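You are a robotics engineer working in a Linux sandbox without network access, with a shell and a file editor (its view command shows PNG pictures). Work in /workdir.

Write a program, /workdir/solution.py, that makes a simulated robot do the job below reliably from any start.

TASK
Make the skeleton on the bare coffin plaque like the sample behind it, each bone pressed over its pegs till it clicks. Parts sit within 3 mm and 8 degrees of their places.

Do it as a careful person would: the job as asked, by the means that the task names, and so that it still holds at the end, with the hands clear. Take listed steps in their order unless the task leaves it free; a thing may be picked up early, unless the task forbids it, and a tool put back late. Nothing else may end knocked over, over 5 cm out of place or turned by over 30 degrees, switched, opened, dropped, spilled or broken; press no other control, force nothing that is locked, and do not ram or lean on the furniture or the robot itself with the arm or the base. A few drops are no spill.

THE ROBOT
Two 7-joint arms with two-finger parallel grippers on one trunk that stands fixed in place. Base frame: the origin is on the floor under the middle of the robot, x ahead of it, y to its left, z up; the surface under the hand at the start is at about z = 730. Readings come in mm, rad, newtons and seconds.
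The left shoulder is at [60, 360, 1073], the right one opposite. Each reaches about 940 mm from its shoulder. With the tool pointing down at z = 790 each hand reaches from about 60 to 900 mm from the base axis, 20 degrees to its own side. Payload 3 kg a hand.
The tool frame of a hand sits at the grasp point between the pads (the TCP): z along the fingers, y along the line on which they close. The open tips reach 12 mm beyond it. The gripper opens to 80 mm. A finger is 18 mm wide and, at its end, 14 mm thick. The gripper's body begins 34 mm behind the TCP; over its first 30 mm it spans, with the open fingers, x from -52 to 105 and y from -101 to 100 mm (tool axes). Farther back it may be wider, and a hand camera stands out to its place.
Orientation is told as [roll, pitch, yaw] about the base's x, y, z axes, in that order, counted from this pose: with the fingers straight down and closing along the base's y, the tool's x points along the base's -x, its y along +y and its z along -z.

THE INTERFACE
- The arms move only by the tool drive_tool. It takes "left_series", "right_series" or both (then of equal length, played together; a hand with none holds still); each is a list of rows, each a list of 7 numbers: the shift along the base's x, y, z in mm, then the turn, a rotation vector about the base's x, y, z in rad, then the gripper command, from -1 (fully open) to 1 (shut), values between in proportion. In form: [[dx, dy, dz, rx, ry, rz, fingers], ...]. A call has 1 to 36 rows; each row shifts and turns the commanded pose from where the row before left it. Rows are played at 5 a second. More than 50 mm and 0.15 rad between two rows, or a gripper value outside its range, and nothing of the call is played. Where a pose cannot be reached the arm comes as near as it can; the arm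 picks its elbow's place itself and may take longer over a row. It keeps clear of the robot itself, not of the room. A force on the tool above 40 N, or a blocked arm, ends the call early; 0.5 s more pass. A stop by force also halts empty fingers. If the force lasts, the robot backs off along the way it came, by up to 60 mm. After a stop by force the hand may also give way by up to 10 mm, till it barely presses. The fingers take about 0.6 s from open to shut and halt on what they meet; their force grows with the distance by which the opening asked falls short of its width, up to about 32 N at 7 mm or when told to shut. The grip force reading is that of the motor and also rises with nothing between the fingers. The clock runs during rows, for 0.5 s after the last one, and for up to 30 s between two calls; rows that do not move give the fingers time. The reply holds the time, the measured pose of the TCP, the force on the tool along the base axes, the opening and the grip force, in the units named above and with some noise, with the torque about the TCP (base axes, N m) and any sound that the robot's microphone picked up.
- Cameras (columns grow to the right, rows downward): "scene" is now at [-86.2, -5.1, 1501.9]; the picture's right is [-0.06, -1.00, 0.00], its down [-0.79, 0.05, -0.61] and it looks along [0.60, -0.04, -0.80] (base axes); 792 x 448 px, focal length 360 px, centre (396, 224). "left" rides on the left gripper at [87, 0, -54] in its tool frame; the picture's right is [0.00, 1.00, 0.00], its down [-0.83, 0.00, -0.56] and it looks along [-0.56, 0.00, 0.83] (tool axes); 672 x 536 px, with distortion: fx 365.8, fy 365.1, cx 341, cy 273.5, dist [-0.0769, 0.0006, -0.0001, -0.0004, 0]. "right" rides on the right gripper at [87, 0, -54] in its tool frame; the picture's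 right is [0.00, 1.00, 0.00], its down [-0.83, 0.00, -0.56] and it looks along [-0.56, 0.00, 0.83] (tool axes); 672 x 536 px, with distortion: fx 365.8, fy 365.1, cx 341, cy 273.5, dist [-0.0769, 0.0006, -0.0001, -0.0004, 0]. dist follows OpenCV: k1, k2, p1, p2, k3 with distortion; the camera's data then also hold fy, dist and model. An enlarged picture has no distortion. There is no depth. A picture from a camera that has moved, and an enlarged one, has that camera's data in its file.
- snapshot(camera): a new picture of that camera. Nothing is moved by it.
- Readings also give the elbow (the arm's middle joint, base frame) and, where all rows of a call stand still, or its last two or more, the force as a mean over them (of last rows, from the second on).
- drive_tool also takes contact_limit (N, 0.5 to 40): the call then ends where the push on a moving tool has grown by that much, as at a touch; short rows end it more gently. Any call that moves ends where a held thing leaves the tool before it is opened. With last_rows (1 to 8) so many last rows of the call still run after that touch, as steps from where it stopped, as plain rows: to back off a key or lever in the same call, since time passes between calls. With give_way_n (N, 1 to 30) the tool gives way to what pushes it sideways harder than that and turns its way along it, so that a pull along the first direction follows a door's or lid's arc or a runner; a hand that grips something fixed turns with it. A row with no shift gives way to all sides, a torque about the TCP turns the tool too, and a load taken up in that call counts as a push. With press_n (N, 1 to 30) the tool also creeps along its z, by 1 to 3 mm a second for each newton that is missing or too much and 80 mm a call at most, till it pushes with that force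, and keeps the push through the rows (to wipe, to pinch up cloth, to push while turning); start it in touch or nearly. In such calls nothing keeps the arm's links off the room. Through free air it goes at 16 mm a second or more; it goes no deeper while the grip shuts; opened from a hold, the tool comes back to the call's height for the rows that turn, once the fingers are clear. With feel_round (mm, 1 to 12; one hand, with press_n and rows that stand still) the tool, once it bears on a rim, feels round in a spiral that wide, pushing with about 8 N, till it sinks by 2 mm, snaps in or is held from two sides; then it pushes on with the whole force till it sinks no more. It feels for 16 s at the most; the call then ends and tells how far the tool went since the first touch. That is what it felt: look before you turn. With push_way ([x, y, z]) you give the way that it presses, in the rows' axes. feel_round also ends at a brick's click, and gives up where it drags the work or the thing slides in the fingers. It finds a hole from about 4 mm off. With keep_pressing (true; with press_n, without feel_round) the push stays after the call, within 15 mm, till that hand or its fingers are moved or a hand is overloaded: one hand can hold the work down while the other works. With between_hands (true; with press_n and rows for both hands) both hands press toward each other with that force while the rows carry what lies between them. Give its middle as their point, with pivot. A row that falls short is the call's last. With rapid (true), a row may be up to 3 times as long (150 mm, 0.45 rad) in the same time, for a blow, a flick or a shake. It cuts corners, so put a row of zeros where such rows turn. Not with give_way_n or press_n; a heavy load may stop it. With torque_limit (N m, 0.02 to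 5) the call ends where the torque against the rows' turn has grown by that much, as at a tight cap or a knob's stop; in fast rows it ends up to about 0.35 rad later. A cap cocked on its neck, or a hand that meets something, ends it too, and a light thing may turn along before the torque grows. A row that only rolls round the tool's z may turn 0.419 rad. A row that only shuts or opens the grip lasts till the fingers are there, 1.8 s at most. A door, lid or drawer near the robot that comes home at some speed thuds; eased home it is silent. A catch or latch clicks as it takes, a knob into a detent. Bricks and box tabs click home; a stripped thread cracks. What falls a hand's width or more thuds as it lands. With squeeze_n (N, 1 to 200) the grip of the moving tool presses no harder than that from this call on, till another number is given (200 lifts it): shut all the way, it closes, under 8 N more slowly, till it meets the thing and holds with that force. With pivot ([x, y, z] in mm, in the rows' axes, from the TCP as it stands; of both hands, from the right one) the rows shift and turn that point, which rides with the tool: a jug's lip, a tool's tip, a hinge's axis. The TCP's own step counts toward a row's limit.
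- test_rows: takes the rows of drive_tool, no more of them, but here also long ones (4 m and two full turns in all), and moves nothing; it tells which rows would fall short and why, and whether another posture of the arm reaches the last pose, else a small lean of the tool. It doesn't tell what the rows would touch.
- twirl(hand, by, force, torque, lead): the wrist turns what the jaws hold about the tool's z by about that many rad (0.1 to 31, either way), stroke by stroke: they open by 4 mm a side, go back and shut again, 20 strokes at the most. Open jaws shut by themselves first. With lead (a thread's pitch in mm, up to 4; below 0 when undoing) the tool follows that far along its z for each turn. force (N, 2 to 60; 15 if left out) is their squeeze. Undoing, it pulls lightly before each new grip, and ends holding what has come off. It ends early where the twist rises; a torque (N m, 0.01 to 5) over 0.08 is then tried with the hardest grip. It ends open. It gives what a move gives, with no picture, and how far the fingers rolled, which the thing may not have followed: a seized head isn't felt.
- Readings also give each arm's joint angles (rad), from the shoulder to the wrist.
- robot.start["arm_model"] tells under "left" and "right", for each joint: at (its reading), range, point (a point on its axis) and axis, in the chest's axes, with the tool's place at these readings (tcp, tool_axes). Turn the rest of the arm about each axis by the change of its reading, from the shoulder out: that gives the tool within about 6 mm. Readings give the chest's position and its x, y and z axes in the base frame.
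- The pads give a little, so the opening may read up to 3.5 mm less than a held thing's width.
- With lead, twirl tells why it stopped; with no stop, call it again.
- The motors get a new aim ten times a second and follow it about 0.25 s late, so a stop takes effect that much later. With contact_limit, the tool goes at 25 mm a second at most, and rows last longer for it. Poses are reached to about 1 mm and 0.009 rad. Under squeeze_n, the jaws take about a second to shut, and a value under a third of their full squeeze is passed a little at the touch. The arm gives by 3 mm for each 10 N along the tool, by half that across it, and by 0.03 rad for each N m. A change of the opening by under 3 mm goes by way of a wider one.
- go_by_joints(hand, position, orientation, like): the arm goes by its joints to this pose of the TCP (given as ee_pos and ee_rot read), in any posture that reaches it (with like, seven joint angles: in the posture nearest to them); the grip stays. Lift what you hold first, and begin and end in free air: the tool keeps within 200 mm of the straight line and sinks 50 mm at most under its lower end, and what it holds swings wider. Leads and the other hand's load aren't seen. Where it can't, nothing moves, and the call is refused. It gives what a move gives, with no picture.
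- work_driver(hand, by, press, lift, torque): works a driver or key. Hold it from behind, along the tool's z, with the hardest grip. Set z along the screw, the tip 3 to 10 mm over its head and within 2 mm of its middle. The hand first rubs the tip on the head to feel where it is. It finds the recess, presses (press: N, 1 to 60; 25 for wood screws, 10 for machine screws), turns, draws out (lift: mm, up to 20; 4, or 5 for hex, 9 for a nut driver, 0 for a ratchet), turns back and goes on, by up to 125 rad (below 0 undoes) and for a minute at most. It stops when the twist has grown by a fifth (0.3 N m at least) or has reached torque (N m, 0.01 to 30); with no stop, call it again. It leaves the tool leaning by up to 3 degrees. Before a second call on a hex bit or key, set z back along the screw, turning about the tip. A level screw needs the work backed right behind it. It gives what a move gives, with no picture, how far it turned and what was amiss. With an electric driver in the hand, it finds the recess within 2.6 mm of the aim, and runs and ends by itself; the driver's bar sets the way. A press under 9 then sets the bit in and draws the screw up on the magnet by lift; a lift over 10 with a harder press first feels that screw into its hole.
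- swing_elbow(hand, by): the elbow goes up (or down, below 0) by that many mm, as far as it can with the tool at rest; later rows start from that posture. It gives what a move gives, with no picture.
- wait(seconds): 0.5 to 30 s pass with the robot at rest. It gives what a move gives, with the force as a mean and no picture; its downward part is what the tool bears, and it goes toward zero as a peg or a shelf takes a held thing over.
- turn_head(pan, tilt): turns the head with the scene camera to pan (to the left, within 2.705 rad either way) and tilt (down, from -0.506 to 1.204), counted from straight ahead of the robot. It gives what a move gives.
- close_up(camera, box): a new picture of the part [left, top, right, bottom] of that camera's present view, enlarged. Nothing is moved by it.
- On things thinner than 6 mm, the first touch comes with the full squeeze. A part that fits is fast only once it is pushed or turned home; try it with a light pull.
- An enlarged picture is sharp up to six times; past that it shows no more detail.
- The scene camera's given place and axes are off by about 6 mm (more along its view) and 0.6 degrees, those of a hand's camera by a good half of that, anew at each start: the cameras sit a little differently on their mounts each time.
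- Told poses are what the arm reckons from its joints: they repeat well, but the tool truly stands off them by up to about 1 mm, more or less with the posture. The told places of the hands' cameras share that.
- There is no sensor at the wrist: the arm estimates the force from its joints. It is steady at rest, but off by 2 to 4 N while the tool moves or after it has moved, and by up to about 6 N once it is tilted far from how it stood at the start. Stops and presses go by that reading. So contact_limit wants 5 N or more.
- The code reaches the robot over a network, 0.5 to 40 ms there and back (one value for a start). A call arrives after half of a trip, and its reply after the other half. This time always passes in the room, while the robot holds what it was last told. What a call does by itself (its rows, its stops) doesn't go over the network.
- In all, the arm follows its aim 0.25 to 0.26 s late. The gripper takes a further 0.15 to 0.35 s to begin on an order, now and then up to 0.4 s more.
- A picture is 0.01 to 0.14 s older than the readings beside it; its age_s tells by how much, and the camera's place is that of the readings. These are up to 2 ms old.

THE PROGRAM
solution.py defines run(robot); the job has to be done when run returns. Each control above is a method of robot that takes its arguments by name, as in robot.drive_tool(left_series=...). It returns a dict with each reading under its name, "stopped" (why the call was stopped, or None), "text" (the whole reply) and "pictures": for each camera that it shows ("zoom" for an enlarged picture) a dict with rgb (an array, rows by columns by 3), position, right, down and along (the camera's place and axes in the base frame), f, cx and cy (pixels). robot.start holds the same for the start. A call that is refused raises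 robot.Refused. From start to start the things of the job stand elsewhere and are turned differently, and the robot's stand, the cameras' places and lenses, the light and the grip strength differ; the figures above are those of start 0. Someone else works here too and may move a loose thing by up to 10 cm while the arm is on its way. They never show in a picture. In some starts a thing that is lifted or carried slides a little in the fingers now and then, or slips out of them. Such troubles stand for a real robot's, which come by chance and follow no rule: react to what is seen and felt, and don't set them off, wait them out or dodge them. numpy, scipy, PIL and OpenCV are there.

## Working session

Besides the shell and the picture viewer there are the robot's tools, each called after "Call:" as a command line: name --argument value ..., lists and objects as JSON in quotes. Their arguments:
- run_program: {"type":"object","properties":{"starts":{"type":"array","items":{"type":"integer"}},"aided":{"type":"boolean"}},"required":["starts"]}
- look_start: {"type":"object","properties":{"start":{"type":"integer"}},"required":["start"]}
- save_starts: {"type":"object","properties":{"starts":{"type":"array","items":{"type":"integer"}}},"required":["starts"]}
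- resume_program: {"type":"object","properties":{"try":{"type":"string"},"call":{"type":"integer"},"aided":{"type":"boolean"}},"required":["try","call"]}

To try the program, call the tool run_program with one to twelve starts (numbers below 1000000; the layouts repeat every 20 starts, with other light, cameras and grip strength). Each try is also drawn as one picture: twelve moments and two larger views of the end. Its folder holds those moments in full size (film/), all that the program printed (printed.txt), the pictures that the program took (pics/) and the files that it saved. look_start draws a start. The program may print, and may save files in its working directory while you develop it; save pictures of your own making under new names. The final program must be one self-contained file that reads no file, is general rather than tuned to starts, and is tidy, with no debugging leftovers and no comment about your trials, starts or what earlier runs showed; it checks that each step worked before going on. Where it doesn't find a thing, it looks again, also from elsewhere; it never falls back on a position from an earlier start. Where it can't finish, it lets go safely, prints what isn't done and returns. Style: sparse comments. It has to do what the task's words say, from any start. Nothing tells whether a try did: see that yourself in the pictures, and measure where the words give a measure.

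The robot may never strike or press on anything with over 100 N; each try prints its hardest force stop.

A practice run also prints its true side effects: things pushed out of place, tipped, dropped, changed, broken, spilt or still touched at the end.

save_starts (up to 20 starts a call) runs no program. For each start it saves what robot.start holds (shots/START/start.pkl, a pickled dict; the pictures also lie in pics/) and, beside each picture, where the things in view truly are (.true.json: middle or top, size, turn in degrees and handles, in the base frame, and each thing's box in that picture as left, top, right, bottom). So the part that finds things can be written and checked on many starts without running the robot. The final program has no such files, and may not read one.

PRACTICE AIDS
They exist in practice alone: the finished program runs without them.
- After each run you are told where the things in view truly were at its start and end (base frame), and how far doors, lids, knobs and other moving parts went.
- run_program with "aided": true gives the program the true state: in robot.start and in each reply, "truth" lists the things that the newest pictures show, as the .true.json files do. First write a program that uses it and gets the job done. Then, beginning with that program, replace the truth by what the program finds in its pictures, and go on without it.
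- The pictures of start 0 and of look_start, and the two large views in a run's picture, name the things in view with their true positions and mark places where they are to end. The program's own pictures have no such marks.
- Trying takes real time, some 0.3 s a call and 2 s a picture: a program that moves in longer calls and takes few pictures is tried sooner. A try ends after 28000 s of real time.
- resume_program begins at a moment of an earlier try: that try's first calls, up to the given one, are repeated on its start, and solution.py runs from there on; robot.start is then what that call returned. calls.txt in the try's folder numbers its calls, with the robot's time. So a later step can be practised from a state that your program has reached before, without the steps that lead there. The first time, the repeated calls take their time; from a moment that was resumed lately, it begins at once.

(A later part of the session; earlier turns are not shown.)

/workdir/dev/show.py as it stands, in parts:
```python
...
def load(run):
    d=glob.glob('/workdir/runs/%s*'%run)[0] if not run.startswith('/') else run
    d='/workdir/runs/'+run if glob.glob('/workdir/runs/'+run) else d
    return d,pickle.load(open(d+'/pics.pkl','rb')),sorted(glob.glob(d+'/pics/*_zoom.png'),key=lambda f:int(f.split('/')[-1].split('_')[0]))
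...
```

```bash
cd /workdir && cat > dev/t21.py <<'E'
import os,json,numpy as np,collections
# letter per picture by focal length / crop: which routine took it
for s in (150,151,152,154,155,156,157,158,159,160,161,162):
    d='/workdir/runs/031_start%d/pics/'%s
    seq=[]
    for f in sorted(f for f in os.listdir(d) if f.endswith('zoom.json')):
        j=json.load(open(d+f)); seq.append((f[:3],round(j['f']),round(j['cy']),round(j['position'][2])))
    if s==150: print(collections.Counter((a[1],a[2]) for a in seq))
    out=''
    base=min(a[1] for a in seq)
    for n,f,cy,z in seq:
        zoom=f/base
        low=cy<255
        k=min((1,1.15,1.2,1.25,1.3,1.5),key=lambda v:abs(v-zoom))
        out+={(1,0):'w',(1.15,0):'c',(1.15,1):'a',(1.2,0):'?',(1.25,0):'I',(1.3,0):'. ',(1.3,1):'h',(1.5,0):'s'}.get((k,int(low)),'#')
    print(s,out)
E
python dev/t21.py
```

```text
Counter({(374, 231): 28, (519, 277): 22, (431, 191): 16, (441, 276): 14, (379, 276): 14, (313, 275): 5, (400, 276): 2, (420, 276): 2})
150 ws???????w???????wshhshw. sssssw. sssh##ssh##ssh##ssh##ssh##ssh##ssh####ssh##ssh##ssh##ssh##ssh##ssh##s. . 
151 ws???????w???????wsh##ssh##ssh##ssh##ssh##ssh##ssh##ssh##sssh##ssh##ssh##ssh##ssh##s. . 
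152 ws???????w???????wsh##ssh##ssh##ssh##ssh##ssh##ssh##ssh##sshhsh##ssh##ssh##ssh##ssh##s. . 
154 ws???????w???????wsh##ssssh##ssh##ssh##ssh##ssh##ssh##sshhsh##ssh##ssh##ssh##ssh##ssh##s. . 
155 ws???????w???????wshw. shhsh##ssh##ssh##ssh##ssh##ssh##ssh##sshhsh##sshhsh##ssh##ssh##ssh##ssh##s. . 
156 ws???????w???????wsh##ssh##ssh##ssh##ssh##ssh##ssh##ssh##sshhsh##ssh##ssh##ssh##ssh##s. . 
157 ws???????w???????wshhsh##ssh##ssh####ssh##ssh##ssh##ssh##sshw. sh##ssh##ssh##ssh##ssh##ssh##s. . 
158 ws???????w???????wsh##ssh##ssh##ssw. sh##ssh##ssh##ssh##ssh##ssh##sshhsh##ssh##ssh##ssh##s. . 
159 ws???????w???????wsh####ssh##ssh##ssh##ssh##ssh##ssh##ssh##sshhsh##ssh##ssh##ssh##ssh##s. . 
160 ws???????w???????wsh##ssh##ssh##ssh##ssh##ssh##ssh##ssssh##ssh##ssh##ssh##ssh##ssh##s. . 
161 ws???????w???????wshhsh##ssh##ssh##ssh##sshhsh##ssh##ssh##ssh##sshhsh##ssh##sssw. sh##ssh##ssh##s. . 
162 ws???????w???????wshhsh##ssh##ssh##ssh##ssh##ssh##ssh##ssh##sshhsh##ssh##ssh##ssh##sssssssh##s. . 
```

```bash
cd /workdir && cmp solution.py dev/final_031.py && sed -n 20,27p runs/031_start151/calls.txt | tr '\n' ';' && cat > solution.py <<'E'
def run(robot):
    print(robot.start['text'][:700])
    for cam in ('scene', 'left'):
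        r = robot.snapshot(camera=cam)
        print(cam, [t for t in r.get('truth', []) if 'plaque' in str(t)])
E
```

```text
20 32.4 s drive_tool;21 32.4 s close_up;22 33.4 s test_rows;23 35.7 s drive_tool;24 37.7 s drive_tool;25 40.1 s drive_tool;26 41.4 s drive_tool;27 41.5 s test_rows;
```

Call:
resume_program --try "031_start156" --call 23 --aided true

```text
start 156: the program ran to its end; ended at 36 s after 2 calls; force stops 0; side effects: none; picture: runs/032_start156/film.png
truly, at the start (base frame, mm): coffin plaque middle [625.0, 35.0, 747.0], turned -90.0 degrees; skull middle [760.0, -276.0, 744.0], turned 23.0 degrees; rib cage middle [761.0, 345.0, 744.0], turned 59.0 degrees; hip bone middle [655.0, -300.0, 744.0], turned -80.0 degrees; upper arm bone middle [566.0, 178.0, 744.0], turned -119.0 degrees; upper arm bone middle [735.0, -130.0, 744.0], turned -120.0 degrees; forearm bone middle [661.0, 202.0, 744.0], turned -100.0 degrees; forearm bone middle [634.0, -223.0, 744.0], turned -149.0 degrees; thigh bone middle [625.0, 365.0, 744.0], turned -82.0 degrees; thigh bone middle [550.0, -125.0, 744.0], turned -102.0 degrees; shin bone middle [625.0, 280.0, 744.0], turned -115.0 degrees; shin bone middle [645.0, -130.0, 744.0], turned -84.0 degrees; foot bone middle [537.0, 279.0, 744.0], turned -60.0 degrees; foot bone middle [532.0, -199.0, 744.0], turned 45.0 degrees; ball of twine middle [639.0, 513.0, 766.0], turned -114.0 degrees; winding peg middle [715.0, 528.0, 761.0], turned -90.0 degrees
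truly, at the end (base frame, mm): coffin plaque middle [566.0, 73.0, 747.0], turned -90.0 degrees; skull middle [760.0, -276.0, 744.0], turned 23.0 degrees; rib cage middle [761.0, 345.0, 744.0], turned 59.0 degrees; hip bone middle [655.0, -300.0, 744.0], turned -80.0 degrees; upper arm bone middle [566.0, 178.0, 744.0], turned -119.0 degrees; upper arm bone middle [735.0, -130.0, 744.0], turned -120.0 degrees; forearm bone middle [661.0, 202.0, 744.0], turned -100.0 degrees; forearm bone middle [634.0, -223.0, 744.0], turned -149.0 degrees; thigh bone middle [625.0, 365.0, 744.0], turned -82.0 degrees; thigh bone middle [550.0, -125.0, 744.0], turned -102.0 degrees; shin bone middle [625.0, 280.0, 744.0], turned -115.0 degrees; shin bone middle [645.0, -130.0, 744.0], turned -84.0 degrees; foot bone middle [537.0, 279.0, 744.0], turned -60.0 degrees; foot bone middle [532.0, -199.0, 744.0], turned 45.0 degrees; skeleton kit board middle [720.0, 35.0, 734.0], turned -90.0 degrees; skeleton sample middle [915.0, 35.0, 884.0], turned -90.0 degrees
time: 36.0
left_ee_pos: [602.1, 42.1, 794.6]
left_ee_rot: [-0.004, 0.211, -1.569]
left_force: [0.8, 0.0, 1.0]
left_ft_torque: [-0.09, 0.16, 0.14]
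left_finger_gap: 0.0
left_finger_force: 21.1
left_joint angles: [0.239, 0.738, 0.361, 1.766, -0.564, 0.869, -0.634]
left_elbow: [314.8, 268.1, 1254.9]
right_ee_pos: [409.5, -480.0, 989.8]
right_ee_rot: [0.0, 0.0, 0.002]
right_force: [-2.1, -0.5, -0.6]
right_ft_torque: [0.13, -0.24, -0.09]
right_finger_gap: 80.1
right_finger_force: 0.0
right_joint angles: [-0.023, -0.454, -0.319, 2.74, -0.185, 0.845, -0.19]
right_elbow: [-8.8, -384.1, 1391.1]
left joints allow a turn about the tool's z of: [3.316, -3.491]
chest position: [0.1, 0.1, 1073.1]
chest axe
scene [{'name': 'coffin plaque', 'centre': [566.0, 73.0, 747.0], 'size': [164.0, 324.0, 16.0], 'yaw': -90.0, 'tilt': 0, 'foot_top_z': [739.0, 755.0]}]
left [{'name': 'coffin plaque', 'centre': [566.0, 73.0, 747.0], 'size': [164.0, 324.0, 16.0], 'yaw': -90.0, 'tilt': 0, 'foot_top_z': [739.0, 755.0]}]
```

Call:
resume_program --try "031_start151" --call 23 --aided true

```text
start 151: the program ran to its end; ended at 36 s after 2 calls; force stops 0; side effects: none; picture: runs/033_start151/film.png
truly, at the start (base frame, mm): coffin plaque middle [525.0, 35.0, 747.0], turned -90.0 degrees; skull middle [471.0, -288.0, 744.0], turned 175.0 degrees; rib cage middle [365.0, 268.0, 744.0], turned -115.0 degrees; hip bone middle [555.0, -300.0, 744.0], turned -80.0 degrees; upper arm bone middle [468.0, 206.0, 744.0], turned -21.0 degrees; upper arm bone middle [625.0, -137.0, 744.0], turned -176.0 degrees; forearm bone middle [561.0, 202.0, 744.0], turned -100.0 degrees; forearm bone middle [516.0, -218.0, 744.0], turned -70.0 degrees; thigh bone middle [540.0, 356.0, 744.0], turned 36.0 degrees; thigh bone middle [450.0, -125.0, 744.0], turned -102.0 degrees; shin bone middle [534.0, 270.0, 744.0], turned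 -8.0 degrees; shin bone middle [545.0, -130.0, 744.0], turned -84.0 degrees; foot bone middle [458.0, 271.0, 744.0], turned 154.0 degrees; foot bone middle [436.0, -196.0, 744.0], turned 51.0 degrees; ball of twine middle [528.0, 491.0, 766.0], turned -69.0 degrees; winding peg middle [615.0, 528.0, 761.0], turned -90.0 degrees
truly, at the end (base frame, mm): coffin plaque middle [477.0, 3.0, 747.0], turned -91.0 degrees; skull middle [471.0, -288.0, 744.0], turned 175.0 degrees; rib cage middle [365.0, 268.0, 744.0], turned -115.0 degrees; hip bone middle [555.0, -300.0, 744.0], turned -80.0 degrees; upper arm bone middle [468.0, 206.0, 744.0], turned -21.0 degrees; upper arm bone middle [625.0, -137.0, 744.0], turned -176.0 degrees; forearm bone middle [561.0, 202.0, 744.0], turned -100.0 degrees; forearm bone middle [516.0, -218.0, 744.0], turned -70.0 degrees; thigh bone middle [540.0, 356.0, 744.0], turned 36.0 degrees; thigh bone middle [450.0, -125.0, 744.0], turned -102.0 degrees; shin bone middle [534.0, 270.0, 744.0], turned -8.0 degrees; shin bone middle [545.0, -130.0, 744.0], turned -84.0 degrees; foot bone middle [458.0, 271.0, 744.0], turned 154.0 degrees; foot bone middle [436.0, -196.0, 744.0], turned 51.0 degrees; skeleton kit board middle [620.0, 35.0, 734.0], turned -90.0 degrees; skeleton sample middle [815.0, 35.0, 884.0], turned -90.0 degrees
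time: 35.7
left_ee_pos: [503.6, 41.3, 794.3]
left_ee_rot: [-0.004, 0.206, -1.574]
left_force: [-0.5, -0.8, -0.8]
left_ft_torque: [0.0, -0.04, 0.11]
left_finger_gap: 0.0
left_finger_force: 32.7
left_joint angles: [0.454, 0.531, 0.194, 2.107, -0.424, 0.682, -0.595]
left_elbow: [260.1, 245.0, 1305.0]
right_ee_pos: [409.7, -480.0, 990.3]
right_ee_rot: [0.0, -0.002, 0.002]
right_force: [-1.5, -0.6, 1.2]
right_ft_torque: [-0.04, -0.38, 0.0]
right_finger_gap: 79.9
right_finger_force: 0.1
right_joint angles: [-0.14, -0.443, -0.199, 2.742, -0.115, 0.838, -0.244]
right_elbow: [-4.0, -366.9, 1393.1]
left joints allow a turn about the tool's z of: [3.316, -3.665]
chest position: [0.1, 0.0, 1072.9]
chest
scene [{'name': 'coffin plaque', 'centre': [477.0, 3.0, 747.0], 'size': [164.0, 324.0, 16.0], 'yaw': -91.0, 'tilt': 0, 'foot_top_z': [739.0, 755.0]}]
left [{'name': 'coffin plaque', 'centre': [477.0, 3.0, 747.0], 'size': [164.0, 324.0, 16.0], 'yaw': -91.0, 'tilt': 0, 'foot_top_z': [739.0, 755.0]}]
```

```bash
cd /workdir && cp dev/final_031.py solution.py && cmp solution.py runs/031_start156/solution.py && echo restored
```

```text
restored
```

```bash
cd /workdir && cat > dev/t22.py <<'E'
import os,json,numpy as np,cv2
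def seq(s):
    d='/workdir/runs/031_start%d/pics/'%s
    out=[]
    for f in sorted(f for f in os.listdir(d) if f.endswith('zoom.json')):
        j=json.load(open(d+f)); out.append((d+f[:-4]+'png',j['f'],j['cy']))
    return out
def tile(p,t):
    im=cv2.resize(cv2.imread(p),(300,240)); cv2.putText(im,t+' '+os.path.basename(p)[:3],(4,18),0,.6,(0,255,255),2); return im
rows=[]
for s,before,after in ((150,1,3),(155,1,3),(157,1,3),(158,2,2),(161,2,2)):
    q=seq(s); base=min(a[1] for a in q)
    i=[k for k,a in enumerate(q) if k>18 and abs(a[1]/base-1)<.05][0]
    rows.append(np.hstack([tile(q[k][0],str(s)) for k in range(i-before,i+after+1)]))
cv2.imwrite('/workdir/dev/drops031.png',np.vstack(rows))
T=[]
for s in (150,151,152,154,155,156,157,158,159,160,161,162):
    q=seq(s); T+= [tile(q[-2][0],str(s)),tile(q[-1][0],str(s))]
cv2.imwrite('/workdir/dev/ends031.png',np.vstack([np.hstack(T[i:i+6]) for i in range(0,24,6)]))
E
python dev/t22.py
```

```text
(no output)
```

View /workdir/dev/drops031.png

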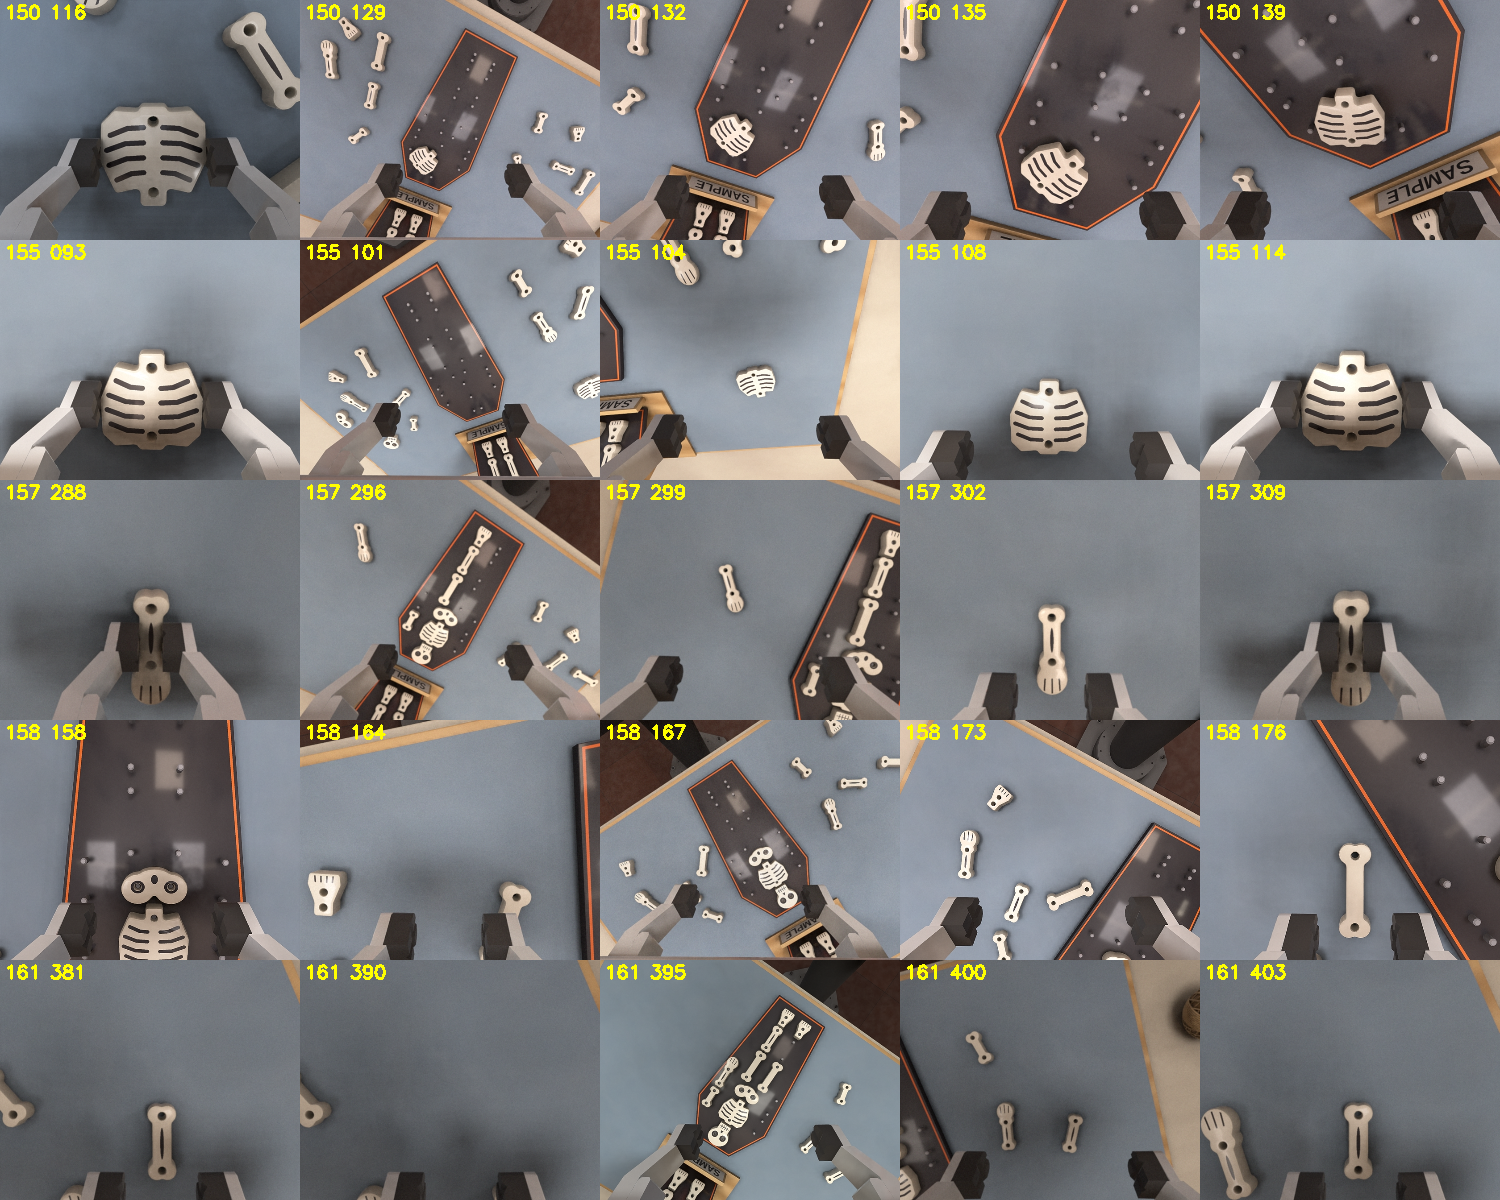

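View /workdir/dev/ends031.png

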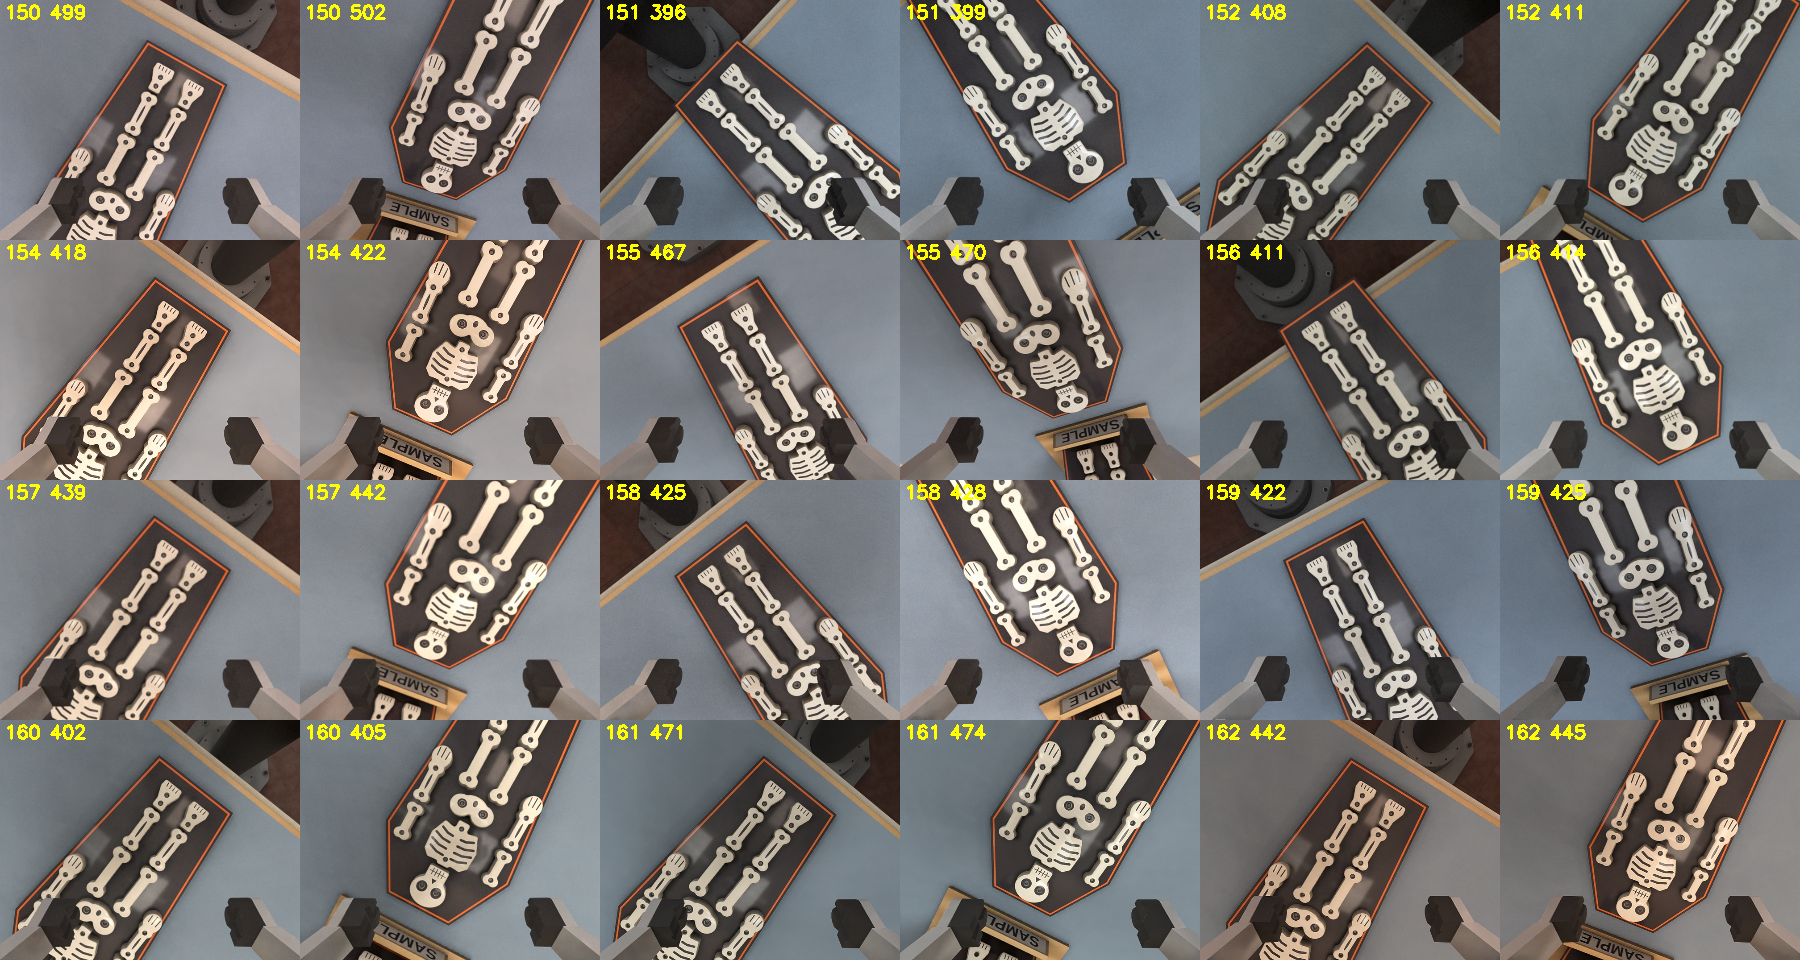

